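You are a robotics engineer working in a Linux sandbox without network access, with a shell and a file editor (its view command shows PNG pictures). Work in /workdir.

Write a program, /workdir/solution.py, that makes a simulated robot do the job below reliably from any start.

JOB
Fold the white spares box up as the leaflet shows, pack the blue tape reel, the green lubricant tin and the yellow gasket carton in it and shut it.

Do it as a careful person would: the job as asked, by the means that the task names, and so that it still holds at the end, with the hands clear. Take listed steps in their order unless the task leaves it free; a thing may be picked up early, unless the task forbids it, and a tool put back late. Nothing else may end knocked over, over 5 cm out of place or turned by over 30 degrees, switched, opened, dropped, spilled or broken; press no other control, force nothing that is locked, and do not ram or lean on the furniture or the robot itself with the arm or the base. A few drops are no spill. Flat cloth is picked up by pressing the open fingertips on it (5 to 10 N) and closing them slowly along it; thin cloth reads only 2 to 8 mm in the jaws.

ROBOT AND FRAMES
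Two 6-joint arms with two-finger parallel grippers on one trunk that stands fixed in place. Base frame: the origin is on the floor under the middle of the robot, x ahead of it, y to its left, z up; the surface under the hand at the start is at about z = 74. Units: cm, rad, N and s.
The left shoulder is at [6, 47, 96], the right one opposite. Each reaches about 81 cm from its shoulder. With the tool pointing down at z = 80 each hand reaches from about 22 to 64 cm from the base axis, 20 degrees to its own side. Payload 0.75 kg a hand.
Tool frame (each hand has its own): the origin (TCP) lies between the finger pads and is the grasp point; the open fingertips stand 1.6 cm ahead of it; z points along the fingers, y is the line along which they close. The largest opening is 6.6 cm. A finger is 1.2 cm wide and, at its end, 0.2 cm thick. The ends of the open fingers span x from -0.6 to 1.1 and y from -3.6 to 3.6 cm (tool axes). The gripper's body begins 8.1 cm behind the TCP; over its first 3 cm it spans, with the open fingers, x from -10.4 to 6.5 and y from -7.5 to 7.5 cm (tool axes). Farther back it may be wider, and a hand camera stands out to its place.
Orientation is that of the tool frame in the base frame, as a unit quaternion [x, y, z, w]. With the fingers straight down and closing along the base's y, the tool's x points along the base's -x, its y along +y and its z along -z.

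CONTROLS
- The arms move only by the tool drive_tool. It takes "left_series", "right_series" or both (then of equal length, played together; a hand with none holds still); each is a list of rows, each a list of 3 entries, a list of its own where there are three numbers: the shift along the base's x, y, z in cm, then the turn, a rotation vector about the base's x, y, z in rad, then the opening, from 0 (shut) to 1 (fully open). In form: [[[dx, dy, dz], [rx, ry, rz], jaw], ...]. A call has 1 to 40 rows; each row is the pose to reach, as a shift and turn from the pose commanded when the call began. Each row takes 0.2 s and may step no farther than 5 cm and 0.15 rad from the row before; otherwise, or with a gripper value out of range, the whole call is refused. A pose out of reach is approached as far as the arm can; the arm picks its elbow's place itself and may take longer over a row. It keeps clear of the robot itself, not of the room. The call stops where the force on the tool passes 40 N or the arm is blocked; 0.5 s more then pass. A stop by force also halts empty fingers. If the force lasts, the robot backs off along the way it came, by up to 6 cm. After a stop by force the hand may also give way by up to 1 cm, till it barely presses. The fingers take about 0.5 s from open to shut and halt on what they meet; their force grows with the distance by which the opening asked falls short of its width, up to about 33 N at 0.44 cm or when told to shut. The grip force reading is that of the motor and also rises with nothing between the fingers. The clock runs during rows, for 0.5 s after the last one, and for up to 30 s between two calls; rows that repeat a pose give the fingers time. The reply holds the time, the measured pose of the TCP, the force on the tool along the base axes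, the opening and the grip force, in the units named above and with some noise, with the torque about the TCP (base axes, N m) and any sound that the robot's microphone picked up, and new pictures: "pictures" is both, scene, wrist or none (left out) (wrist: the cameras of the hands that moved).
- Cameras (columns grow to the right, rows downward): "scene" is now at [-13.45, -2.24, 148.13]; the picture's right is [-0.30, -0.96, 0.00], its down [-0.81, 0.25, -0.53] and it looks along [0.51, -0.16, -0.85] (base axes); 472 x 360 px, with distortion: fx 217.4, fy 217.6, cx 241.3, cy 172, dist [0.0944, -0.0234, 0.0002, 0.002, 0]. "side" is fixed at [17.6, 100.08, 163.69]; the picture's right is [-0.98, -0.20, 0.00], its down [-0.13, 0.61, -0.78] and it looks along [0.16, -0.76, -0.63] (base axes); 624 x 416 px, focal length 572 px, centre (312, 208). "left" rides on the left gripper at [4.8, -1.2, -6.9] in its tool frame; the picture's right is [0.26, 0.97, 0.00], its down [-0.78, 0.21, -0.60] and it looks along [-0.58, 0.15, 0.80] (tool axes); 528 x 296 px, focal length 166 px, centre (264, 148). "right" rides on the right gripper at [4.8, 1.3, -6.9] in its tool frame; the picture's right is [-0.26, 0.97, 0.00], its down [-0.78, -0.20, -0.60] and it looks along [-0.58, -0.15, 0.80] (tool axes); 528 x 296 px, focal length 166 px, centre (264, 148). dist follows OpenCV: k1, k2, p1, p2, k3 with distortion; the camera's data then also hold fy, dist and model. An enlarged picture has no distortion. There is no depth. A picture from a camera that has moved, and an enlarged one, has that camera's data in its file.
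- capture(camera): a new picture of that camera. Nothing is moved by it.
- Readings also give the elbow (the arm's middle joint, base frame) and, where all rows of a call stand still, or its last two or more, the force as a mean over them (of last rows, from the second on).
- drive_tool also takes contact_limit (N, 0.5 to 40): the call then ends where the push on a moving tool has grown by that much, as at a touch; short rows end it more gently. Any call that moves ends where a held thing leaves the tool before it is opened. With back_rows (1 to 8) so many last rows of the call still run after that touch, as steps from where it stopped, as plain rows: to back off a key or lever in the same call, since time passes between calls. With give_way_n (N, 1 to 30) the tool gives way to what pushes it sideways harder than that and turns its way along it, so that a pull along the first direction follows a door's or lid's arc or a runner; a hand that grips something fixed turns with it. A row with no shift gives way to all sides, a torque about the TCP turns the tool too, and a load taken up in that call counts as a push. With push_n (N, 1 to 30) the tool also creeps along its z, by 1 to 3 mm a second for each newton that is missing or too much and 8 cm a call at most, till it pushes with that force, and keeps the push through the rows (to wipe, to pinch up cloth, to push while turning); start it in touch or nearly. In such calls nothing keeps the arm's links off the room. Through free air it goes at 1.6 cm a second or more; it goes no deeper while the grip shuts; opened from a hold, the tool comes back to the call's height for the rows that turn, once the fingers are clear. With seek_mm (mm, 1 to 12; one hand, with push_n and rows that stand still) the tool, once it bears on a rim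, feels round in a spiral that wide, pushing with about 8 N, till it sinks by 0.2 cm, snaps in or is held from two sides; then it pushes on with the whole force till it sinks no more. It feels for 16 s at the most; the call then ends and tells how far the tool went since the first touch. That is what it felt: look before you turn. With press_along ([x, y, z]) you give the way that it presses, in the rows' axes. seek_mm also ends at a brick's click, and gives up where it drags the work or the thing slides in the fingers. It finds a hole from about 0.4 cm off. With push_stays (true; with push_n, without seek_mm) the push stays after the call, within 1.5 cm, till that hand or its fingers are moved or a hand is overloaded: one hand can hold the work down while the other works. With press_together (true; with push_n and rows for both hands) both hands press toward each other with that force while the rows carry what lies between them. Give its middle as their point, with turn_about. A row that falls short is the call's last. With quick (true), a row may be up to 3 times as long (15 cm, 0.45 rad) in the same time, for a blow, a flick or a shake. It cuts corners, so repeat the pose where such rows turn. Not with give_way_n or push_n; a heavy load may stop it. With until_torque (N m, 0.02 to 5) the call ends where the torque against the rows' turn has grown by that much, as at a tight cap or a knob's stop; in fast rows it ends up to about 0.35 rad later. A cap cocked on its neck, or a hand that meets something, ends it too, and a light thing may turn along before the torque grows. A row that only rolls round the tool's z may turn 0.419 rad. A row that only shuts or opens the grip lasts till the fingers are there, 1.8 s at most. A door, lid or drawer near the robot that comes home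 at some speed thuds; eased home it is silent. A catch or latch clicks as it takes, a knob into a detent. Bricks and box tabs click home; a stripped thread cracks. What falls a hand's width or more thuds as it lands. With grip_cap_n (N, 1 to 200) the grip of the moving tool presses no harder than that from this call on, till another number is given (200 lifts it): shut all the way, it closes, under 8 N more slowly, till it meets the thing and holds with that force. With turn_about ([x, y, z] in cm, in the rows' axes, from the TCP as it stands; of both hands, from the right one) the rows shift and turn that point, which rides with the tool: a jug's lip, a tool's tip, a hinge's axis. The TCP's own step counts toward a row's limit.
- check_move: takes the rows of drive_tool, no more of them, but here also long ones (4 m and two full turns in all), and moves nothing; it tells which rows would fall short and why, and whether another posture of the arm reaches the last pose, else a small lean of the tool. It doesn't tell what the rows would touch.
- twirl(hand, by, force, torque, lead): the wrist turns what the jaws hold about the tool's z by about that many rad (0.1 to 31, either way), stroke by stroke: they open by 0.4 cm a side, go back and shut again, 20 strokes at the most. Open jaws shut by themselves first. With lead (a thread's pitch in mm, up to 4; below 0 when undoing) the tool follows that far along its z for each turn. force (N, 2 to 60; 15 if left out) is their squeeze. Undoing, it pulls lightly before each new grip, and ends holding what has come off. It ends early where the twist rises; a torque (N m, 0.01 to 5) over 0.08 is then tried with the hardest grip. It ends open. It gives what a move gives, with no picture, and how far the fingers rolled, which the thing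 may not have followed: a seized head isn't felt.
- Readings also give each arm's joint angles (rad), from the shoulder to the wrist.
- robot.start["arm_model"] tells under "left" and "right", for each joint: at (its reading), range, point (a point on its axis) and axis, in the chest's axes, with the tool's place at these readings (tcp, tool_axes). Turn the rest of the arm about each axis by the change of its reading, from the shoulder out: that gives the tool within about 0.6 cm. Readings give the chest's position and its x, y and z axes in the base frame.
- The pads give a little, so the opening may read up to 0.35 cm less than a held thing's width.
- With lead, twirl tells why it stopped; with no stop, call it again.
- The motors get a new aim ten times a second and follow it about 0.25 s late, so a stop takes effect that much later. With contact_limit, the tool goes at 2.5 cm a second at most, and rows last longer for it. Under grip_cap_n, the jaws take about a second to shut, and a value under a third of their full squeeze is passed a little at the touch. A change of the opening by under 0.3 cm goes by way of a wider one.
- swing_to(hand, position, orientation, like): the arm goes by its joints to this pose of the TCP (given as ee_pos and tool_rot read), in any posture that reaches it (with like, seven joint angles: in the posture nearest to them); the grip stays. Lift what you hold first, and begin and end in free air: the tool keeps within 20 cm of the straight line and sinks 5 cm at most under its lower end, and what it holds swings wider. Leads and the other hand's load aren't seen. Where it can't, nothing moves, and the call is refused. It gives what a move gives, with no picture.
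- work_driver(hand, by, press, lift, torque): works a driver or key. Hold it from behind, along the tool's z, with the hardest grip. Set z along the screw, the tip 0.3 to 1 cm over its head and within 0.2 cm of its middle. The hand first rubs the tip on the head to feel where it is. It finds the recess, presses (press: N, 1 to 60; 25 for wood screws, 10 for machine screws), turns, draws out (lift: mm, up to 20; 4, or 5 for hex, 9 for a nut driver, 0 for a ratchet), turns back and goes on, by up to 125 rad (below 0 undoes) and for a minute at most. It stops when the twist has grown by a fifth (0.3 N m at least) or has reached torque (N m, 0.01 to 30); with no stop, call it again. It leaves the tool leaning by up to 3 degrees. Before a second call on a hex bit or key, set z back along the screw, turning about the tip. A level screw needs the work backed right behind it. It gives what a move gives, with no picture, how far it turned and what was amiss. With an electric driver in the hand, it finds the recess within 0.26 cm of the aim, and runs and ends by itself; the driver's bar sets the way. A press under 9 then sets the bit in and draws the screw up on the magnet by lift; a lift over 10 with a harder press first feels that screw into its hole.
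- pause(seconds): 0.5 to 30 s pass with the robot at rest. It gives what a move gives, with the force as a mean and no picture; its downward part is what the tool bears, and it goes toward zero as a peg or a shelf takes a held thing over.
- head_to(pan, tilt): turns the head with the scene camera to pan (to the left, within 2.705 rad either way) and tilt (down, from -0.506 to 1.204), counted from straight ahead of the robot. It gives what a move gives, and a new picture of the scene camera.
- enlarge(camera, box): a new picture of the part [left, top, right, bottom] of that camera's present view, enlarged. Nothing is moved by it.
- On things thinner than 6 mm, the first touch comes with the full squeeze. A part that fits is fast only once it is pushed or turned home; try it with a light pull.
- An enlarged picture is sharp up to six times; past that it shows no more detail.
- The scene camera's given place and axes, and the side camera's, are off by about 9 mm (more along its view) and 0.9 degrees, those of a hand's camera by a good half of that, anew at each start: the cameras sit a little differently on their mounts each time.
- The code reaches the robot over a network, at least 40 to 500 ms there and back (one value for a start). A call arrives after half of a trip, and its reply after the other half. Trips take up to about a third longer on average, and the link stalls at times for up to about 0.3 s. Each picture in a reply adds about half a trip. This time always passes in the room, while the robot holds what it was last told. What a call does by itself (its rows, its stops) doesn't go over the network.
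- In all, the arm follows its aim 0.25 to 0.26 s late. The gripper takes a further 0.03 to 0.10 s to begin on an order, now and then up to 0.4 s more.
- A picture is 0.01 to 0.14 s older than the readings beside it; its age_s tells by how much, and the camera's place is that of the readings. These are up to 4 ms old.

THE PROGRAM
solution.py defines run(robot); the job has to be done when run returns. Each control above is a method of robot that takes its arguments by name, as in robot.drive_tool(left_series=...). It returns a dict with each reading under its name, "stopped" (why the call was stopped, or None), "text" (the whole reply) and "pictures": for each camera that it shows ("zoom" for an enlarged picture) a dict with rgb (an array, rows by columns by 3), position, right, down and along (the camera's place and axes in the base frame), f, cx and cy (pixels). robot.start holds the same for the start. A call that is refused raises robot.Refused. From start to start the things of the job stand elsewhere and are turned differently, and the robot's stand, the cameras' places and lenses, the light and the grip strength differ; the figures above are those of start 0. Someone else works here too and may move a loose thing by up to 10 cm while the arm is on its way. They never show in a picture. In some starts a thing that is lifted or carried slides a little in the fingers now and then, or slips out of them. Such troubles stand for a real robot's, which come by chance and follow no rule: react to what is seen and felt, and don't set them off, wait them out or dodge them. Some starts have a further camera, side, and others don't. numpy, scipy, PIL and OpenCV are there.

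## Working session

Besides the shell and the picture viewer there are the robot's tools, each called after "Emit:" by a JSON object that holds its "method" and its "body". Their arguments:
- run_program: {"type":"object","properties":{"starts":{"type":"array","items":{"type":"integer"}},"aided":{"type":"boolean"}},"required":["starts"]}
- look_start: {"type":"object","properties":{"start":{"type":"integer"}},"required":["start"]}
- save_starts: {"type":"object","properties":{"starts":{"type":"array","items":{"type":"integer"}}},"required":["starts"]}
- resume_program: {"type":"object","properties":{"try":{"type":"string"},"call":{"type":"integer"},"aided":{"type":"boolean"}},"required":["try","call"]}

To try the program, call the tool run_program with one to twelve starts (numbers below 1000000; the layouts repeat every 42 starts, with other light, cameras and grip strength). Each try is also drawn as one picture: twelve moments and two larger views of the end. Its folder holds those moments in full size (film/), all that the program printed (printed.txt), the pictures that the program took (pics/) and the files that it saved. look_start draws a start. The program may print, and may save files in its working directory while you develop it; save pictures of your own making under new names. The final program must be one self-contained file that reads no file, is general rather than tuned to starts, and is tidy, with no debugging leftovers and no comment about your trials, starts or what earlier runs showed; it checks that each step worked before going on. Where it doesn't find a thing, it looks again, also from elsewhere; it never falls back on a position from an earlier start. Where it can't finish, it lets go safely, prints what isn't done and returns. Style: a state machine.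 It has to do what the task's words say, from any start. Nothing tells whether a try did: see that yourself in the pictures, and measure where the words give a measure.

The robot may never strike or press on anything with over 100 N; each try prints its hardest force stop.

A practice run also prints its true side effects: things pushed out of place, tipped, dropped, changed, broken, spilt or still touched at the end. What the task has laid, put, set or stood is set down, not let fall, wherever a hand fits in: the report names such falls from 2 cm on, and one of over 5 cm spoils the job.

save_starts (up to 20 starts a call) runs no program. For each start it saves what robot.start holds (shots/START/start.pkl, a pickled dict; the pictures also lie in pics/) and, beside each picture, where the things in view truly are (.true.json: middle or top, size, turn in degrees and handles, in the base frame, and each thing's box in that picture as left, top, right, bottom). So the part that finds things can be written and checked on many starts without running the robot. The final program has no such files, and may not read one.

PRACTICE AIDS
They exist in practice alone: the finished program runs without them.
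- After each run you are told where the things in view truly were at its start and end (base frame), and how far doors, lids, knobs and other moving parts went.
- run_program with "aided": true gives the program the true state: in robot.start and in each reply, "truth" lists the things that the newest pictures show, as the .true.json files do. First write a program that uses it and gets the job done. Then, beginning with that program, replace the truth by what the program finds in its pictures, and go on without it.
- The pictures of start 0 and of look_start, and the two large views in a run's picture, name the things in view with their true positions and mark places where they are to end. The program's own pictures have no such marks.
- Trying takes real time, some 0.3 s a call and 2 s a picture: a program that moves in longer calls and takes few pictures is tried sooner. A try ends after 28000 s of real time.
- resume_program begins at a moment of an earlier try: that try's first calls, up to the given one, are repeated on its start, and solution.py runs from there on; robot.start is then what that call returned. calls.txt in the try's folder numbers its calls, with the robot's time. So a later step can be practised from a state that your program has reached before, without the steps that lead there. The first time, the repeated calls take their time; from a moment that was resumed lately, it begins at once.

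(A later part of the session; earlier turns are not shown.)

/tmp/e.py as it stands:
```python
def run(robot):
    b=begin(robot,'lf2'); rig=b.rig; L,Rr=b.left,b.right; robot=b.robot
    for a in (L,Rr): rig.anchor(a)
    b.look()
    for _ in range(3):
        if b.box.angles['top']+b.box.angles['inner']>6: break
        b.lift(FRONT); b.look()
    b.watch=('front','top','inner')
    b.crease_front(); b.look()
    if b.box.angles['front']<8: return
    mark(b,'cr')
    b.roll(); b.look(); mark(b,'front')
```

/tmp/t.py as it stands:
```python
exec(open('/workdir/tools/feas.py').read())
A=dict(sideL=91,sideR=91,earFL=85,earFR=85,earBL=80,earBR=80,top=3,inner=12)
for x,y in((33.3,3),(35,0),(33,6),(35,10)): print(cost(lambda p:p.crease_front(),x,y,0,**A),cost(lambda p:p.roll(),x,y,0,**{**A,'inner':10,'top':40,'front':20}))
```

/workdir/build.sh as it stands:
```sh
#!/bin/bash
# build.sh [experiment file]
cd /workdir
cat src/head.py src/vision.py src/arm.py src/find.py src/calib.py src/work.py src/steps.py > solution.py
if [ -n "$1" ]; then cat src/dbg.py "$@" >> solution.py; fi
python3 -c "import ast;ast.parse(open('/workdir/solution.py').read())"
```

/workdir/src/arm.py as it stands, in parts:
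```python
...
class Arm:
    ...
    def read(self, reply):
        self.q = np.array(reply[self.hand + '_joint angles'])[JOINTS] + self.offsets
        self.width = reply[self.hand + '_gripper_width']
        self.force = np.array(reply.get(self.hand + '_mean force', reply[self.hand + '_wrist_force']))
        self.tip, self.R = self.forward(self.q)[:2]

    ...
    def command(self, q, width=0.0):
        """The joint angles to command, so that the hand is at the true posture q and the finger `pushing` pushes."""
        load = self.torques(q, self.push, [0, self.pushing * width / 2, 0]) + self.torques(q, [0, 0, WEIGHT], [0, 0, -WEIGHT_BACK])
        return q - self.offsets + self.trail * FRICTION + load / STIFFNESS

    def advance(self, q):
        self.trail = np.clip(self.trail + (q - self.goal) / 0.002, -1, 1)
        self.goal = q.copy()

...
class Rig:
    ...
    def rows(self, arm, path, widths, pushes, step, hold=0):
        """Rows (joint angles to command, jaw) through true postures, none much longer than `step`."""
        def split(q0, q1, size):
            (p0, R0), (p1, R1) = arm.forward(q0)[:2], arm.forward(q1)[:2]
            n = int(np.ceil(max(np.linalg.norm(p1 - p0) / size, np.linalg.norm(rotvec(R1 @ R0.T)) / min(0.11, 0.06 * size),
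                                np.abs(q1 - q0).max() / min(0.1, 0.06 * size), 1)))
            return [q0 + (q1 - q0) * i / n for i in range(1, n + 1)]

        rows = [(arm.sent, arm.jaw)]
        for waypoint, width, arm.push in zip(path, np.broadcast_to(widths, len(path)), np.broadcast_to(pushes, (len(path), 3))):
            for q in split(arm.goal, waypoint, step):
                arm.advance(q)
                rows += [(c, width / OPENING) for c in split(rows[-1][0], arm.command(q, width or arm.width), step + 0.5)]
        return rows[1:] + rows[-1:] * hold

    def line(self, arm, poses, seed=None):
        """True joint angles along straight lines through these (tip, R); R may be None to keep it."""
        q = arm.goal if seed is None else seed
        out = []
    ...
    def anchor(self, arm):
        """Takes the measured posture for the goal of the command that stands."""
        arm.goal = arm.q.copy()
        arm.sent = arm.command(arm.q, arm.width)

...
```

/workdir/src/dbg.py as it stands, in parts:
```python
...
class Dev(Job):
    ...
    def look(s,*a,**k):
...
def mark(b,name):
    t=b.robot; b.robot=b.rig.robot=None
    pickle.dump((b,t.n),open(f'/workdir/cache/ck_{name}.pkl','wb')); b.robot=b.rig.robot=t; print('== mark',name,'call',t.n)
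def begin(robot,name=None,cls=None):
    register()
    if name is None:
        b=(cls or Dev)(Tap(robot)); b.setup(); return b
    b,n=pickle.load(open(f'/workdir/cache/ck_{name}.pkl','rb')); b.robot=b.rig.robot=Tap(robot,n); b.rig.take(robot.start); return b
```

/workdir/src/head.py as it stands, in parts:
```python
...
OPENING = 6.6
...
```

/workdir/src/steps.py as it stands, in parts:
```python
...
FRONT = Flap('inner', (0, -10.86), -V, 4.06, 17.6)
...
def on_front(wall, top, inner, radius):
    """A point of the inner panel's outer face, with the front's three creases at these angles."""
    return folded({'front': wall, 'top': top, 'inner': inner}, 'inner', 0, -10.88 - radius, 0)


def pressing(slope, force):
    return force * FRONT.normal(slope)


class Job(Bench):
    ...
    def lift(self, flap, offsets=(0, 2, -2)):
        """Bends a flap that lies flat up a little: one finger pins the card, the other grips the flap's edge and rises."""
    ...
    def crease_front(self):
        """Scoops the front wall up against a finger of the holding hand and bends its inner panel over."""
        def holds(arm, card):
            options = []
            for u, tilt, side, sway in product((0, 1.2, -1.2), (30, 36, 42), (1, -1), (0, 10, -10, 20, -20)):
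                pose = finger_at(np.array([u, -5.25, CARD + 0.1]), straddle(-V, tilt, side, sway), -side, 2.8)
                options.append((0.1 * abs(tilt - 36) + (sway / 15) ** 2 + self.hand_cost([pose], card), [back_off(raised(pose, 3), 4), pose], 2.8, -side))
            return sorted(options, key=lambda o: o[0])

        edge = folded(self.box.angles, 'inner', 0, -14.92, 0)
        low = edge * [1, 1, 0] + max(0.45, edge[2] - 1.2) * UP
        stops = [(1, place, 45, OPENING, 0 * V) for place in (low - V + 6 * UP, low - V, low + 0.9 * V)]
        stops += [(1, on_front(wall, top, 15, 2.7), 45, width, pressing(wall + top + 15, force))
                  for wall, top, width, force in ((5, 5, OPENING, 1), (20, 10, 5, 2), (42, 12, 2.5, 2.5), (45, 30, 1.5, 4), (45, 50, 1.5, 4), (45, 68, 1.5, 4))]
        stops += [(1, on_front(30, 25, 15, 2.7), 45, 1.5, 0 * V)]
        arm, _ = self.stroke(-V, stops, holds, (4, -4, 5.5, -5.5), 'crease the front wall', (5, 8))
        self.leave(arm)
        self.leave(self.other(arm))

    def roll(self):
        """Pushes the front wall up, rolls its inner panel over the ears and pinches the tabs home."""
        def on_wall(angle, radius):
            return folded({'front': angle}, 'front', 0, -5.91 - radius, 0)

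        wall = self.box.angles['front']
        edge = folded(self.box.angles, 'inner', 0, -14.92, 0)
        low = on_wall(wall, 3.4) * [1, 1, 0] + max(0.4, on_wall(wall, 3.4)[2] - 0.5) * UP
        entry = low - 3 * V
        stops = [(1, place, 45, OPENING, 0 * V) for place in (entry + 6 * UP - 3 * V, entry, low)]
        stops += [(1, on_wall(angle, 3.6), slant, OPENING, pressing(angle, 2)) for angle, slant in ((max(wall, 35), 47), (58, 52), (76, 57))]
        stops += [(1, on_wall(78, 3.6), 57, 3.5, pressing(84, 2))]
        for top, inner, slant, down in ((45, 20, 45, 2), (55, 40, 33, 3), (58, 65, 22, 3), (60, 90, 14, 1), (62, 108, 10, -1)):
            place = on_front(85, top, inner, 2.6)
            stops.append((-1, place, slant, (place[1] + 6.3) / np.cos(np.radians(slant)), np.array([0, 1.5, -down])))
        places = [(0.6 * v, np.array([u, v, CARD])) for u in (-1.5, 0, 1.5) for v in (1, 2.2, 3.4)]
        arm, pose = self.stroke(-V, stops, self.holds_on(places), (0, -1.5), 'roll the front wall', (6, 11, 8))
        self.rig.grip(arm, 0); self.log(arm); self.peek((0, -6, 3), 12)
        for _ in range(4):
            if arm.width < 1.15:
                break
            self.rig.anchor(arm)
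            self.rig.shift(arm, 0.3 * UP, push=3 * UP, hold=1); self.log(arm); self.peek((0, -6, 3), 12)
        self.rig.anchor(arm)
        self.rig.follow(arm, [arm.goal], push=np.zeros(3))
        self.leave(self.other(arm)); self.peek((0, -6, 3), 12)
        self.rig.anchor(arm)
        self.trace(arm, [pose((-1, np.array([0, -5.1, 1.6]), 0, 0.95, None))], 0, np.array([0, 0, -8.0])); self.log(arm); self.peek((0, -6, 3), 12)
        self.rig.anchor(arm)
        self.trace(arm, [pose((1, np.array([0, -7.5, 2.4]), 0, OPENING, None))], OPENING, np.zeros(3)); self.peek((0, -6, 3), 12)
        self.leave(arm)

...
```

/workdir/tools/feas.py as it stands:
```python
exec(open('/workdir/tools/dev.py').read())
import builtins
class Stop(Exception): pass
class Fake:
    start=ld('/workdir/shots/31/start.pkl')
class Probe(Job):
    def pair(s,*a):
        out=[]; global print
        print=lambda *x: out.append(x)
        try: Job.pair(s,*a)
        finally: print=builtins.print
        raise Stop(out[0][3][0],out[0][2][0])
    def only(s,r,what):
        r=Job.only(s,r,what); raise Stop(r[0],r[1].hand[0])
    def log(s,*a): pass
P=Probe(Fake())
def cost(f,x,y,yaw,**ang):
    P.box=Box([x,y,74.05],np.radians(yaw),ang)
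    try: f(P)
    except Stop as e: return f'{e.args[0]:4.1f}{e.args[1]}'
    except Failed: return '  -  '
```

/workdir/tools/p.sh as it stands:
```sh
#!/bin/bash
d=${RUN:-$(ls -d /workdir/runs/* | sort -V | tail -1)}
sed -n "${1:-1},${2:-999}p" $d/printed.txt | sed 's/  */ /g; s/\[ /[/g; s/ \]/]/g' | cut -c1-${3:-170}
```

Emit:
{"method": "resume_program", "body": {"try": "043_start31", "call": 231, "aided": true}}

```text
start 31: the program ran to its end; ended at 722 s after 92 calls; force stops 1, the hardest at 40 N; side effects: spares box inner is still touched; picture: runs/046_start31/film.png
truly, at the start (base frame, cm): white spares box middle [33.6, -0.5, 74.1], turned -74.0 degrees; blue tape reel middle [49.9, -18.2, 74.8], turned -95.0 degrees; white spares box inside top [33.7, -0.5, 74.3], turned -74.0 degrees; green lubricant tin middle [34.8, -20.5, 74.9], turned -124.0 degrees; yellow gasket carton middle [58.3, -18.8, 74.9], turned 120.0 degrees; black diffuser middle [36.1, -34.2, 75.2], turned -90.0 degrees; black diffuser middle [27.3, -34.2, 75.2], turned -90.0 degrees; black diffuser middle [44.9, -34.2, 75.2], turned -90.0 degrees; white spares box back wall middle [41.3, 1.8, 74.1], turned to -0.0 degrees (shut 90.0, open 0.0); white spares box left side middle [30.4, 10.3, 74.1], turned to 0.0 degrees (shut 90.0, open 0.0); white spares box left back ear middle [38.1, 12.6, 74.1], turned to 0.0 degrees (shut 90.0, open 0.0); cream impeller middle [36.1, -43.0, 75.0], turned -73.0 degrees; white spares box front wall middle [25.8, -2.8, 74.1], turned to -0.0 degrees (shut 90.0, open 0.0); white spares box left front ear middle [22.4, 8.0, 74.1], turned to -0.0 degrees (shut 90.0, open 0.0); white spares box wall top middle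 [23.4, -3.5, 74.1], turned to -0.0 degrees (shut 90.0, open 0.0); cream impeller middle [27.3, -43.0, 75.0], turned -90.0 degrees
truly, at the end (base frame, cm): white spares box middle [32.0, -2.1, 74.2], turned 3.0 degrees; blue tape reel middle [49.9, -18.2, 74.8], turned -95.0 degrees; white spares box inside top [32.0, -2.0, 74.3], turned 3.0 degrees; green lubricant tin middle [34.8, -20.5, 74.9], turned -124.0 degrees; yellow gasket carton middle [58.3, -18.8, 74.9], turned 120.0 degrees; white spares box inner wall middle [32.3, -6.9, 80.1], turned to 14.1 degrees (shut 90.0, open 0.0); white spares box wall top middle [32.3, -8.9, 78.6], turned to 54.8 degrees (shut 90.0, open 0.0); white spares box front wall middle [32.3, -8.6, 76.3], turned to 75.8 degrees (shut 90.0, open 0.0); white spares box left front ear middle [25.2, -7.6, 76.9], turned to 99.3 degrees (shut 90.0, open 0.0); white spares box lid middle [31.3, 13.5, 74.2], turned to -0.0 degrees (shut 90.0, open 0.0); white spares box right front ear middle [39.3, -6.9, 76.9], turned to 99.2 degrees (shut 90.0, open 0.0); white spares box back wall middle [31.7, 5.9, 74.2], turned to 0.0 degrees (shut 90.0, open 0.0); white spares box left side middle [22.4, -2.6, 76.3], turned to 75.8 degrees (shut 90.0, open 0.0); white spares box right back ear middle [39.1, 3.9, 76.8], turned to 86.0 degrees (shut 90.0, open 0.0); white spares box left back ear middle [24.4, 3.8, 76.8], turned to 74.0 degrees (shut 90.0, open 0.0); white spares box right side middle [41.7, -1.7, 76.3], turned to 75.7 degrees (shut 90.0, open 0.0)
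truly, parts that move: white spares box back wall turns from 90 (shut) to 0 (open) degrees: -0 at the start, -0.1 to 1.6 on the way, 0 at the end; white spares box left side turns from 90 (shut) to 0 (open) degrees: 0 at the start, 0 to 78.8 on the way, 75.8 at the end; white spares box left back ear turns from 90 (shut) to 0 (open) degrees: 0 at the start, 0 to 74 on the way, 74 at the end; white spares box front wall turns from 90 (shut) to 0 (open) degrees: -0 at the start, -0.2 to 119.2 on the way, 75.8 at the end; white spares box left front ear turns from 90 (shut) to 0 (open) degrees: -0 at the start, -0 to 170.6 on the way, 99.3 at the end; white spares box wall top turns from 90 (shut) to 0 (open) degrees: -0 at the start, -0 to 100.5 on the way, 54.8 at the end; white spares box inner wall turns from 90 (shut) to 0 (open) degrees: -0.4 at the start, -0.4 to 33.5 on the way, 14.1 at the end; white spares box right front ear turns from 90 (shut) to 0 (open) degrees: 82.4 at the start, 82.4 to 170.6 on the way, 99.2 at the end
 [-7.8  6.7] [-6. -8.  6.]   see ([33.5, 3.3, 74.1], 1.0, 0) front 50 top 32 inner 33
[-7.1  6. ] [-6.2  7.1] [-7.3  6. ] [-11. -13.  13.]   see ([33.5, 3.3, 74.1], 1.0, 0) front 45 top 54 inner 32
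[-11.1   5.3] [-10.6   5.7] [-11.7   4.7] [ 4.  4. -4.]   see ([33.5, 3.4, 74.1], 1.0, 0) front 24 top 26 inner 15
   see ([33.1, 3.7, 74.2], 1.0, 0) front 24 top 26 inner 15
== mark cr call 280
   pair roll the front wall right [8.5 2.7 4.6 1.9] [-1.5 -1.   0. ] hold [0.   3.4  0.43] [-0.12 -0.52 -0.85] 1.0
[-9.1  0.9] [-4.5  5.5] [-9.1  0.9] [-3. -4.  3.]   see ([33.2, 3.5, 74.1], 1.0, 0) front 24 top 26 inner 15
[-8.9  2.1] [-4.   6.8] [-8.4  1.9] [ 4.  4. -7.]   see ([33.2, 3.5, 74.1], 1.0, 0) front 41 top 26 inner 15
[-7.9  3.1] [-4.   7.8] [-8.1  2.6] [ 3.  3. -8.]   see ([33.2, 3.5, 74.3], 1.0, 1) front 49 top 26 inner 15 back 2
[-6.9  3.6] [-3.4  9.4] [-7.   3.9] [-1. -2. -1.]   see ([33.2, 3.5, 74.2], 1.0, 0) earFR 88 earFL 86 front 78 top 26 inner 15
[-6.8  3.6] [-4.4  7.7] [-6.1  4.7] [-1. -3.  7.]   see ([33.2, 3.5, 74.1], 1.0, 0) earFL 93 front 90 top 26 inner 15
[-3.7  6.4] [-3.6  7. ] [-6.1  4.5] [-3. -5.  9.]   see ([33.2, 3.5, 74.1], 1.0, 0) earFL 94 front 90 top 32 inner 17
[-3.2  5. ] [-2.5  6.3] [-5.3  4.4] [-6. -9. 24.]   see ([33.2, 3.6, 74.1], 1.0, 0) sideR 74 sideL 73 earFR 149 earFL 146 front 101 top 32 inner 18
[-3.4  3.7] [-2.2  5.5] [-4.9  4.3] [-6. -5. 31.]   see ([33.2, 3.6, 74.1], 1.0, 0) sideR 65 sideL 65 earFR 152 earFL 152 front 107 top 36 inner 18
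   STOP 309 stopped in row 4 (right hand): the force on the tool passed its limit at 40 N (the readings are from after the
[-4.1  2.8] [-2.2  4.9] [-4.4  4.2] [2. 3. 3.]   see ([33.2, 3.6, 74.1], 1.0, 0) sideR 57 sideL 57 front 112 top 38 inner 19
[-4.9  2.3] [-3.   4.6] [-4.4  4.3] [ 1.  1. 13.]   see ([33.2, 3.6, 74.1], 1.0, 0) earFR 147 earFL 147 front 112 top 43 inner 18
 r [-1.19 -3.76  4.41] goal [-1.5  -5.61  2.2 ] F [ 1.  1. 14.] w 0.01 ff 16.1
   see ([33.2, 3.6, 74.1], 1.0, 0) earFR 152 earFL 152 front 114 top 45 inner 15
   see ([33.2, 3.6, 74.1], 1.0, 0) front 113 top 45 inner 15
 r [-1.18 -3.77  4.04] goal [-1.5  -5.58  1.6 ] F [-3.  1. 34.] w 0.01 ff 16.3
   see ([33.1, 3.3, 74.1], 1.0, 0) sideR 55 sideL 55 earFR 163 earFL 163 front 116 top 74 inner 11
   see ([33.0, -0.3, 74.1], 2.0, 0) sideR 51 sideL 51 earFR 170 earFL 170 front 119 top 100 inner 4
   see ([32.0, -2.1, 74.1], 3.0, 0) sideR 76 sideL 76 earFR 100 earFL 100 front 76 top 55 inner 14
== mark front call 323
```

```bash
cd /workdir; python3 - <<'E'
s=open('src/arm.py').read()
old=s[s.index("        rows = [(arm.sent, arm.jaw)]"):s.index("        return rows[1:] + rows[-1:] * hold")]
new='''        rows = [(arm.sent, arm.jaw)]
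        for waypoint, width, arm.push in zip(path, np.broadcast_to(widths, len(path)), np.broadcast_to(pushes, (len(path), 3))):
            commands, was = [rows[-1][0]], rows[-1][1] * OPENING
            for q in split(arm.goal, waypoint, step):
                arm.advance(q)
                commands += split(commands[-1], arm.command(q, width or arm.width), step + 0.5)
            stages = max(1, int(abs(width - was) / 0.5))      # the jaw is quicker than the arm, so it follows in stages
            shares = np.floor(np.linspace(0, stages, len(commands))[1:]) / stages
            rows += [(c, (was + share * (width - was)) / OPENING) for c, share in zip(commands[1:], shares)]
'''
s=s.replace(old,new); open('src/arm.py','w').write(s)
s=open('src/steps.py').read()
a=s.index("        stops += [(1, on_wall(angle, 3.6)"); b=s.index("        places = [(0.6 * v")
s=s[:a]+'''        stops += [(1, on_wall(angle, 3.3), 45, OPENING, pressing(angle, 2)) for angle in (max(wall, 35), 60, 84)]
        stops += [(1, on_wall(45, 3.0), 45, OPENING, 0 * V), (1, np.array([0, -17.5, 2.0]), 45, OPENING, 0 * V)]
        top, inner = self.box.angles['top'], self.box.angles['inner']
        first = on_front(46, top, inner, 2.6)
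        stops += [(-1, first - 2 * V, 50, 4.2, 0 * V), (-1, first, 50, 4.2, V)]
        stops += [(-1, on_front(*angles, 2.6), 50, 4.2, pressing(sum(angles), 3)) for angles in ((58, 38, 20), (70, 48, 28))]
        for angles, height, down in (((80, 55, 40), 2.7, 3), ((84, 58, 65), 2.5, 3), ((85, 60, 90), 2.2, 1), ((85, 62, 108), 2.1, -1)):
            place = on_front(*angles, 2.6)
            span = place - on_wall(angles[0], height)
            stops.append((-1, place, max(10, np.degrees(np.arctan2(span[2], span[1]))), np.linalg.norm(span), np.array([0, 1.5, -down])))
'''+s[b:]
s=s.replace("'roll the front wall', (6, 11, 8))","'roll the front wall', (5, 15, 12))")
open('src/steps.py','w').write(s)
E
./build.sh /tmp/e.py;  python3 /tmp/t.py
```

```text
 2.1r  8.3r
 1.8r  8.1r
 2.3r  8.3r
 2.1r  7.8r
```

Emit:
{"method": "resume_program", "body": {"try": "043_start31", "call": 231, "aided": true}}

```text
start 31: the program ran to its end; ended at 731 s after 104 calls; force stops 0; side effects: none; picture: runs/047_start31/film.png
truly, at the start (base frame, cm): white spares box middle [33.6, -0.5, 74.1], turned -74.0 degrees; blue tape reel middle [49.9, -18.2, 74.8], turned -95.0 degrees; white spares box inside top [33.7, -0.5, 74.3], turned -74.0 degrees; green lubricant tin middle [34.8, -20.5, 74.9], turned -124.0 degrees; yellow gasket carton middle [58.3, -18.8, 74.9], turned 120.0 degrees; black diffuser middle [36.1, -34.2, 75.2], turned -90.0 degrees; black diffuser middle [27.3, -34.2, 75.2], turned -90.0 degrees; black diffuser middle [44.9, -34.2, 75.2], turned -90.0 degrees; white spares box back wall middle [41.3, 1.8, 74.1], turned to -0.0 degrees (shut 90.0, open 0.0); white spares box left side middle [30.4, 10.3, 74.1], turned to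 0.0 degrees (shut 90.0, open 0.0); white spares box left back ear middle [38.1, 12.6, 74.1], turned to 0.0 degrees (shut 90.0, open 0.0); cream impeller middle [36.1, -43.0, 75.0], turned -73.0 degrees; white spares box front wall middle [25.8, -2.8, 74.1], turned to -0.0 degrees (shut 90.0, open 0.0); white spares box left front ear middle [22.4, 8.0, 74.1], turned to -0.0 degrees (shut 90.0, open 0.0); white spares box wall top middle [23.4, -3.5, 74.1], turned to -0.0 degrees (shut 90.0, open 0.0); cream impeller middle [27.3, -43.0, 75.0], turned -90.0 degrees
truly, at the end (base frame, cm): white spares box middle [33.1, 4.8, 74.1], turned 3.0 degrees; blue tape reel middle [49.9, -18.2, 74.8], turned -95.0 degrees; white spares box inside top [33.1, 4.9, 74.3], turned 3.0 degrees; green lubricant tin middle [34.8, -20.5, 74.9], turned -124.0 degrees; yellow gasket carton middle [58.3, -18.8, 74.9], turned 120.0 degrees; white spares box inner wall middle [33.5, -2.2, 79.3], turned to 75.6 degrees (shut 90.0, open 0.0); white spares box wall top middle [33.6, -3.9, 77.9], turned to 19.5 degrees (shut 90.0, open 0.0); white spares box front wall middle [33.5, -2.5, 75.9], turned to 52.0 degrees (shut 90.0, open 0.0); white spares box left front ear middle [26.9, -1.2, 76.4], turned to 88.6 degrees (shut 90.0, open 0.0); white spares box back wall middle [32.7, 12.8, 74.2], turned to 0.0 degrees (shut 90.0, open 0.0); white spares box right back ear middle [39.6, 10.9, 76.4], turned to 85.9 degrees (shut 90.0, open 0.0); white spares box left back ear middle [25.9, 10.6, 76.4], turned to 74.2 degrees (shut 90.0, open 0.0); white spares box right front ear middle [39.9, -0.5, 76.4], turned to 89.3 degrees (shut 90.0, open 0.0); white spares box left side middle [23.9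, 4.3, 76.3], turned to 87.3 degrees (shut 90.0, open 0.0); white spares box lid middle [32.3, 20.4, 74.2], turned to 0.2 degrees (shut 90.0, open 0.0); white spares box right side middle [42.3, 5.3, 76.3], turned to 87.8 degrees (shut 90.0, open 0.0)
truly, parts that move: white spares box back wall turns from 90 (shut) to 0 (open) degrees: -0 at the start, -0.1 to 0.9 on the way, 0 at the end; white spares box left side turns from 90 (shut) to 0 (open) degrees: 0 at the start, 0 to 87.3 on the way, 87.3 at the end; white spares box left back ear turns from 90 (shut) to 0 (open) degrees: 0 at the start, 0 to 74.2 on the way, 74.2 at the end; white spares box front wall turns from 90 (shut) to 0 (open) degrees: -0 at the start, -0.2 to 91 on the way, 52 at the end; white spares box left front ear turns from 90 (shut) to 0 (open) degrees: -0 at the start, -0 to 92.9 on the way, 88.6 at the end; white spares box wall top turns from 90 (shut) to 0 (open) degrees: -0 at the start, -0 to 42.6 on the way, 19.5 at the end; white spares box inner wall turns from 90 (shut) to 0 (open) degrees: -0.4 at the start, -0.4 to 127.8 on the way, 75.6 at the end; white spares box right front ear turns from 90 (shut) to 0 (open) degrees: 82.4 at the start, 82.4 to 100.6 on the way, 89.3 at the end
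6  8.3] [-6.3  3.6] [-2. -7.  0.]   see ([32.8, 4.4, 74.1], 2.0, 0) earFR 90 earFL 90 front 89 top 9 inner 36
[-8.1  2.2] [-3.2  7.3] [-7.9  2.6] [2. 0. 2.]   see ([32.8, 4.4, 74.1], 2.0, 0) earFL 91 front 57 top 9 inner 36
[-17.5   2. ] [-12.5   6.7] [-17.2   2. ] [ 3.  3. -4.]   see ([32.8, 4.4, 74.1], 2.0, 0) front 33 top 7 inner 31
[-11.4   6.4] [-11.7   6.4] [-14.4   3.2] [-3. -4.  3.]   see ([32.8, 4.4, 74.1], 2.0, 0) front 33 top 7 inner 31
[-9.4  6.4] [-9.3  6.5] [-12.    3.3] [-2. -5.  2.]   see ([32.8, 4.4, 74.1], 2.0, 0) front 49 top 9 inner 36
[-7.1  6.8] [-6.9  6.8] [-9.6  3.6] [-3. -6.  4.]   see ([32.8, 4.4, 74.1], 2.0, 0) front 66 top 11 inner 43
[-5.   6.3] [-5.1  6.2] [-7.9  3. ] [-3. -5.  5.]   see ([32.8, 4.4, 74.1], 2.0, 0) front 76 top 15 inner 58
[-3.6  5.2] [-3.4  5.3] [-6.3  2.9] [-3. -5.  6.]   see ([32.8, 4.4, 74.1], 2.0, 0) front 91 top 18 inner 67
[-3.5  3.8] [-3.2  4.4] [-6.1  3.1] [-4. -6.  9.]   see ([32.8, 4.4, 74.1], 2.0, 0) sideR 87 earFR 101 earFL 93 front 91 top 20 inner 86
[-4.1  2.8] [-3.3  3.7] [-6.1  3.1] [-6. -9. 14.]   see ([32.8, 4.4, 74.1], 2.0, 0) sideL 81 earFR 94 front 91 top 17 inner 102
[-4.9  2.3] [-3.7  3.6] [-6.   3.2] [ -8. -12.  24.]   see ([32.8, 4.4, 74.1], 2.0, 0) sideL 83 earFL 91 front 91 top 17 inner 112
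 r [-1.48 -6.04  3.06] [-1.48 -4.    3.44] goal [-1.5  -5.57  2.2 ] F [ -9. -13.  23.] w 2.07 ff 20.1
   see ([32.8, 4.4, 74.1], 2.0, 0) front 91 top 18 inner 117
 r [-1.51 -6.09  3.09] [-1.52 -4.3   3.41] goal [-1.48 -5.02  3.55] F [-3. -1. 11.] w 1.82 ff 18.9
   see ([32.8, 4.4, 74.1], 2.0, 0) sideL 84 earFR 91 front 90 top 20 inner 121
 r [-1.48 -6.04  3.1 ] [-1.49 -4.4   3.39] goal [-1.51 -5.2   3.55] F [-3. -2.  8.] w 1.67 ff 14.9
   see ([32.8, 4.4, 74.1], 2.0, 0) front 90 top 19 inner 125
 r [-1.46 -6.05  3.1 ] [-1.47 -4.58  3.36] goal [-1.49 -5.22  3.54] F [-3.  0.  2.] w 1.49 ff 23.3
   see ([32.8, 4.4, 74.1], 2.0, 0) front 90 top 22 inner 127
 r [-1.4  -6.04  3.1 ] [-1.42 -4.68  3.34] goal [-1.46 -5.32  3.53] F [-1.  3. -1.] w 1.38 ff 23.0
   see ([32.8, 4.4, 74.1], 2.0, 0) sideL 86 front 90 top 24 inner 128
   see ([32.9, 4.4, 74.3], 3.0, 1) front 90 top 28 inner 128
 r [-1.32 -6.15  2.95] [-1.33 -5.07  2.96] goal [-1.5  -5.58  1.6 ] F [-11. -14.  31.] w 1.08 ff 18.7
   see ([32.9, 4.4, 74.1], 3.0, 0) front 91 top 43 inner 125
   see ([33.1, 4.7, 74.1], 3.0, 0) earFR 89 earFL 89 front 52 top 20 inner 76
   see ([33.1, 4.8, 74.1], 3.0, 0) front 52 top 20 inner 76
== mark front call 335
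```

```bash
cd /workdir; tools/p.sh 2 20 150
```

```text
 lift inner right 2.3 [-2. -8.82 0.28] -1 0
 see ([33.1, 4.2, 74.2], 3.0, 0) inner 15
 pair crease the front wall right [2.1 1.2 0.8 3.1] [5.5 -1. 0.] hold [-1.2 -6.38 1.2] [0. -0.59 -0.81] 2.8
[-13.9 0.4] [-9.5 5.1] [-14.2 0.4] [-4. -4. 3.] see ([33.1, 4.2, 74.1], 3.0, 0) top 2 inner 15
[-13.4 1.6] [-8.7 6.2] [-13.3 1.6] [-1. -3. -5.] see ([33.1, 4.2, 74.1], 3.0, 0) front 5 top 6 inner 20
[-12.5 3.8] [-8.7 7.2] [-12.3 3.6] [1. -3. -6.] see ([33.1, 4.2, 74.1], 3.0, 0) front 19 top 9 inner 24
[-10.6 6.] [-8.6 7.9] [-10.4 6.1] [1. -2. -5.] see ([33.1, 4.2, 74.1], 3.0, 0) front 42 top 10 inner 26
[-9.3 6.5] [-7.7 8.] [-8.8 6.9] [-5. -8. 3.] see ([33.1, 4.2, 74.1], 3.0, 0) earFR 84 front 47 top 17 inner 37
[-8.1 6.4] [-6.9 7.7] [-7.9 6.6] [-5. -8. 6.] see ([33.1, 4.2, 74.1], 3.0, 0) front 46 top 22 inner 49
[-7.1 6.] [-6.4 6.9] [-7.4 5.8] [-9. -11. 9.] see ([33.1, 4.2, 74.1], 3.0, 0) front 41 top 22 inner 72
[-11.1 5.3] [-10.6 5.9] [-11.6 4.8] [5. 3. -3.] see ([33.1, 4.2, 74.1], 3.0, 0) front 24 top 9 inner 37
 see ([32.8, 4.5, 74.1], 2.0, 0) front 22 top 9 inner 36
== mark cr call 276
 pair roll the front wall right [8.2 2.3 4.6 1.8] [-1.5 -1. 0.] hold [0. 3.4 0.43] [-0.12 -0.51 -0.85] 1.0
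[-9.1 0.8] [-4.5 5.5] [-9.2 0.8] [-4. -4. 2.] see ([32.8, 4.4, 74.1], 2.0, 0) front 23 top 9 inner 36
[-8.7 1.9] [-4. 6.5] [-8.7 1.8] [2. -1. -7.] see ([32.8, 4.4, 74.1], 2.0, 0) front 37 top 9 inner 36
[-7.7 2.9] [-3.4 7.1] [-8.1 2.4] [1. -4. -8.] see ([32.8, 4.4, 74.2], 2.0, 0) front 50 top 9 inner 36
[-6.4 3.4] [-1.6 8.3] [-6.3 3.6] [-2. -7. 0.] see ([32.8, 4.4, 74.1], 2.0, 0) earFR 90 earFL 90 front 89 top 9 inner 36
[-8.1 2.2] [-3.2 7.3] [-7.9 2.6] [2. 0. 2.] see ([32.8, 4.4, 74.1], 2.0, 0) earFL 91 front 57 top 9 inner 36
```

```bash
cd /workdir; python3 - <<'E'
s=open('src/steps.py').read()
a=s.index("        for angles, height, down in"); b=s.index("        places = [(0.6 * v")
s=s[:a]+'''        for angles, radius, height, down in (((80, 50, 45), 2.6, 2.6, 3), ((84, 45, 72), 2.8, 2.2, 5), ((85, 40, 97), 3.1, 1.8, 7),
                                             ((85, 40, 97), 3.15, 1.8, 7), ((86, 50, 108), 3.2, 1.5, 4)):
            place = on_front(*angles, radius)
            span = place - on_wall(angles[0], height)
            stops.append((-1, place, max(10, np.degrees(np.arctan2(span[2], span[1]))), np.linalg.norm(span), np.array([0, 0.5, -down])))
'''+s[b:]
s=s.replace("(5, 15, 12))","(5, 16, 12))")
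s=s.replace("[(1, on_front(wall, top, 15, 2.7), 45, width, pressing(wall + top + 15, force))\n                  for wall, top, width, force in ((5, 5, OPENING, 1), (20, 10, 5, 2), (42, 12, 2.5, 2.5), (45, 30, 1.5, 4), (45, 50, 1.5, 4), (45, 68, 1.5, 4))]",
"[(1, on_front(wall, top, 20, radius), 45, width, pressing(wall + top + 20, force))\n                  for wall, top, radius, width, force in ((5, 5, 2.7, OPENING, 1), (20, 10, 2, 5, 2), (42, 12, 1.4, 2.5, 3), (45, 28, 1.5, 1.5, 5),\n                                                          (45, 46, 1.8, 1.5, 5), (45, 63, 2.1, 1.5, 5))]")
s=s.replace("np.array([0, -5.1, 1.6]), 0, 0.95","np.array([0, -5.1, 1.0]), 0, 0.95")
open('src/steps.py','w').write(s)
E
cat > /tmp/e.py <<'E'
def run(robot):
    b=begin(robot,'cr'); rig=b.rig; L,Rr=b.left,b.right; robot=b.robot
    for a in (L,Rr): rig.anchor(a)
    b.watch=('front','top','inner')
    b.look()
    if b.box.angles['front']<8:
        for _ in range(3):
            if b.box.angles['top']+b.box.angles['inner']>6: break
            b.lift(FRONT); b.look()
        b.crease_front(); b.look()
    b.roll(); b.look(); mark(b,'front')
E
./build.sh /tmp/e.py;  python3 /tmp/t.py
```

```text
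 2.0r  7.9r
 1.7r  7.7r
 2.2r  7.9r
 2.1r  7.4r
```

Emit:
{"method": "resume_program", "body": {"try": "047_start31", "call": 276, "aided": true}}

```text
start 31: the program ran to its end; ended at 736 s after 65 calls; force stops 0; side effects: none; picture: runs/048_start31/film.png
truly, at the start (base frame, cm): white spares box middle [33.6, -0.5, 74.1], turned -74.0 degrees; blue tape reel middle [49.9, -18.2, 74.8], turned -95.0 degrees; white spares box inside top [33.7, -0.5, 74.3], turned -74.0 degrees; green lubricant tin middle [34.8, -20.5, 74.9], turned -124.0 degrees; yellow gasket carton middle [58.3, -18.8, 74.9], turned 120.0 degrees; black diffuser middle [36.1, -34.2, 75.2], turned -90.0 degrees; black diffuser middle [27.3, -34.2, 75.2], turned -90.0 degrees; black diffuser middle [44.9, -34.2, 75.2], turned -90.0 degrees; white spares box back wall middle [41.3, 1.8, 74.1], turned to -0.0 degrees (shut 90.0, open 0.0); white spares box left side middle [30.4, 10.3, 74.1], turned to 0.0 degrees (shut 90.0, open 0.0); white spares box left back ear middle [38.1, 12.6, 74.1], turned to 0.0 degrees (shut 90.0, open 0.0); cream impeller middle [36.1, -43.0, 75.0], turned -73.0 degrees; white spares box front wall middle [25.8, -2.8, 74.1], turned to -0.0 degrees (shut 90.0, open 0.0); white spares box left front ear middle [22.4, 8.0, 74.1], turned to -0.0 degrees (shut 90.0, open 0.0); white spares box wall top middle [23.4, -3.5, 74.1], turned to -0.0 degrees (shut 90.0, open 0.0); cream impeller middle [27.3, -43.0, 75.0], turned -90.0 degrees
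truly, at the end (base frame, cm): white spares box middle [32.5, 5.1, 74.2], turned 3.0 degrees; blue tape reel middle [49.9, -18.2, 74.8], turned -95.0 degrees; white spares box inside top [32.5, 5.3, 74.3], turned 3.0 degrees; green lubricant tin middle [34.8, -20.5, 74.9], turned -124.0 degrees; yellow gasket carton middle [58.3, -18.8, 74.9], turned 120.0 degrees; white spares box inner wall middle [32.8, -1.6, 79.1], turned to 74.0 degrees (shut 90.0, open 0.0); white spares box wall top middle [32.9, -3.4, 77.9], turned to 29.8 degrees (shut 90.0, open 0.0); white spares box front wall middle [32.8, -2.1, 75.9], turned to 52.4 degrees (shut 90.0, open 0.0); white spares box left front ear middle [26.3, -0.8, 76.4], turned to 88.5 degrees (shut 90.0, open 0.0); white spares box right back ear middle [39.0, 11.2, 76.4], turned to 86.0 degrees (shut 90.0, open 0.0); white spares box right front ear middle [39.3, -0.2, 76.4], turned to 88.7 degrees (shut 90.0, open 0.0); white spares box back wall middle [32.1, 13.2, 74.2], turned to -0.0 degrees (shut 90.0, open 0.0); white spares box right side middle [41.7, 5.6, 76.3], turned to 88.0 degrees (shut 90.0, open 0.0); white spares box left side middle [23.3, 4.7, 76.3], turned to 88.0 degrees (shut 90.0, open 0.0); white spares box left back ear middle [25.3, 11.0, 76.4], turned to 74.1 degrees (shut 90.0, open 0.0); white spares box lid middle [31.8, 20.7, 74.2], turned to 0.2 degrees (shut 90.0, open 0.0)
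truly, parts that move: white spares box back wall turns from 90 (shut) to 0 (open) degrees: -0 at the start, -0.4 to 1.8 on the way, -0 at the end; white spares box left side turns from 90 (shut) to 0 (open) degrees: 0 at the start, 0 to 88 on the way, 88 at the end; white spares box left back ear turns from 90 (shut) to 0 (open) degrees: 0 at the start, 0 to 74.1 on the way, 74.1 at the end; white spares box front wall turns from 90 (shut) to 0 (open) degrees: -0 at the start, -0.2 to 90.7 on the way, 52.4 at the end; white spares box left front ear turns from 90 (shut) to 0 (open) degrees: -0 at the start, -0 to 91.9 on the way, 88.5 at the end; white spares box wall top turns from 90 (shut) to 0 (open) degrees: -0 at the start, -0 to 59.7 on the way, 29.8 at the end; white spares box inner wall turns from 90 (shut) to 0 (open) degrees: -0.4 at the start, -0.4 to 125.7 on the way, 74 at the end; white spares box right front ear turns from 90 (shut) to 0 (open) degrees: 82.4 at the start, 82.4 to 90.1 on the way, 88.7 at the end
 ([32.7, 4.5, 74.1], 2.0, 0) front 57 top 9 inner 36
[-17.5   2. ] [-12.7   6.8] [-17.4   2.1] [ 4.  3. -3.]   see ([32.7, 4.5, 74.1], 2.0, 0) front 33 top 7 inner 32
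[-11.4   6.4] [-11.6   6.3] [-14.3   3.1] [-3. -4.  3.]   see ([32.7, 4.5, 74.1], 2.0, 0) front 33 top 7 inner 32
[-9.4  6.4] [-9.3  6.4] [-12.    3.2] [-3. -5.  5.]   see ([32.7, 4.5, 74.1], 2.0, 0) front 48 top 9 inner 36
[-7.1  6.8] [-6.8  6.9] [-9.5  3.7] [-2. -5.  4.]   see ([32.7, 4.5, 74.1], 2.0, 0) front 65 top 11 inner 43
[-5.   6.3] [-5.   6.3] [-7.7  3.1] [-3. -4.  6.]   see ([32.7, 4.5, 74.1], 2.0, 0) front 75 top 15 inner 58
[-3.7  5.3] [-3.8  5.3] [-6.7  2.7] [-4. -5.  5.]   see ([32.7, 4.5, 74.1], 2.0, 0) front 84 top 19 inner 72
[-3.3  4.1] [-3.3  3.9] [-6.4  2.1] [-4. -4.  7.]   see ([32.7, 4.5, 74.1], 2.0, 0) sideL 82 earFL 92 front 91 top 21 inner 99
[-3.5  3. ] [-3.2  3.3] [-6.   2.1] [-5. -4.  9.]   see ([32.7, 4.5, 74.1], 2.0, 0) front 91 top 21 inner 108
   STOP 319 stopped in row 1 (right hand): the held thing left the tool; the commanded pose is now the measured one
[-3.5  3. ] [-3.2  3.2] [-6.   2.1] [-0.  0.  2.]   see ([32.7, 4.5, 74.1], 2.0, 0) front 91 top 21 inner 109
[-4.2  2.1] [-3.6  2.6] [-6.  2.] [-2. -3.  9.]   see ([32.7, 4.5, 74.1], 2.0, 0) sideL 84 earFL 90 front 90 top 24 inner 118
 r [-1.38 -5.93  2.07] [-1.4  -3.96  2.53] goal [-1.5  -5.18  1.86] F [ 0. -3. 12.] w 2.03 ff 19.5
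   see ([32.7, 4.5, 74.1], 2.0, 0) front 90 top 28 inner 123
 r [-1.44 -5.77  2.12] [-1.44 -4.22  2.48] goal [-1.39 -4.94  2.6 ] F [ 3.  0. -2.] w 1.59 ff 17.4
   see ([32.7, 4.6, 74.2], 2.0, 0) sideL 86 front 90 top 32 inner 126
 r [-1.45 -5.76  2.12] [-1.45 -4.26  2.47] goal [-1.44 -4.99  2.6 ] F [ 2.  2. -4.] w 1.54 ff 15.2
   see ([32.7, 4.6, 74.2], 2.0, 0) front 90 top 34 inner 126
 r [-1.49 -5.71  2.43] [-1.49 -4.27  2.77] goal [-1.45 -5.01  2.6 ] F [ 3.  4. -6.] w 1.48 ff 13.3
   see ([32.7, 4.6, 74.3], 2.0, 1) front 90 top 36 inner 126
 r [-1.45 -5.76  2.43] [-1.45 -4.45  2.74] goal [-1.49 -4.99  2.9 ] F [ 6.  7. -8.] w 1.35 ff 22.8
   see ([32.7, 4.6, 74.3], 2.0, 2) front 91 top 39 inner 126 back 2
   see ([32.4, 5.0, 75.8], 3.0, 10) front 91 top 57 inner 122
 r [-1.62 -5.97  2.11] [-1.62 -5.15  2.12] goal [-1.5  -5.58  1.  ] F [ -7. -12.  22.] w 0.82 ff 19.9
   see ([32.4, 4.5, 74.1], 3.0, 0) front 91 top 60 inner 120
   see ([32.5, 5.1, 74.2], 3.0, 0) sideL 88 front 53 top 30 inner 74
   see ([32.5, 5.1, 74.2], 3.0, 0) front 52 top 30 inner 74
== mark front call 341
```

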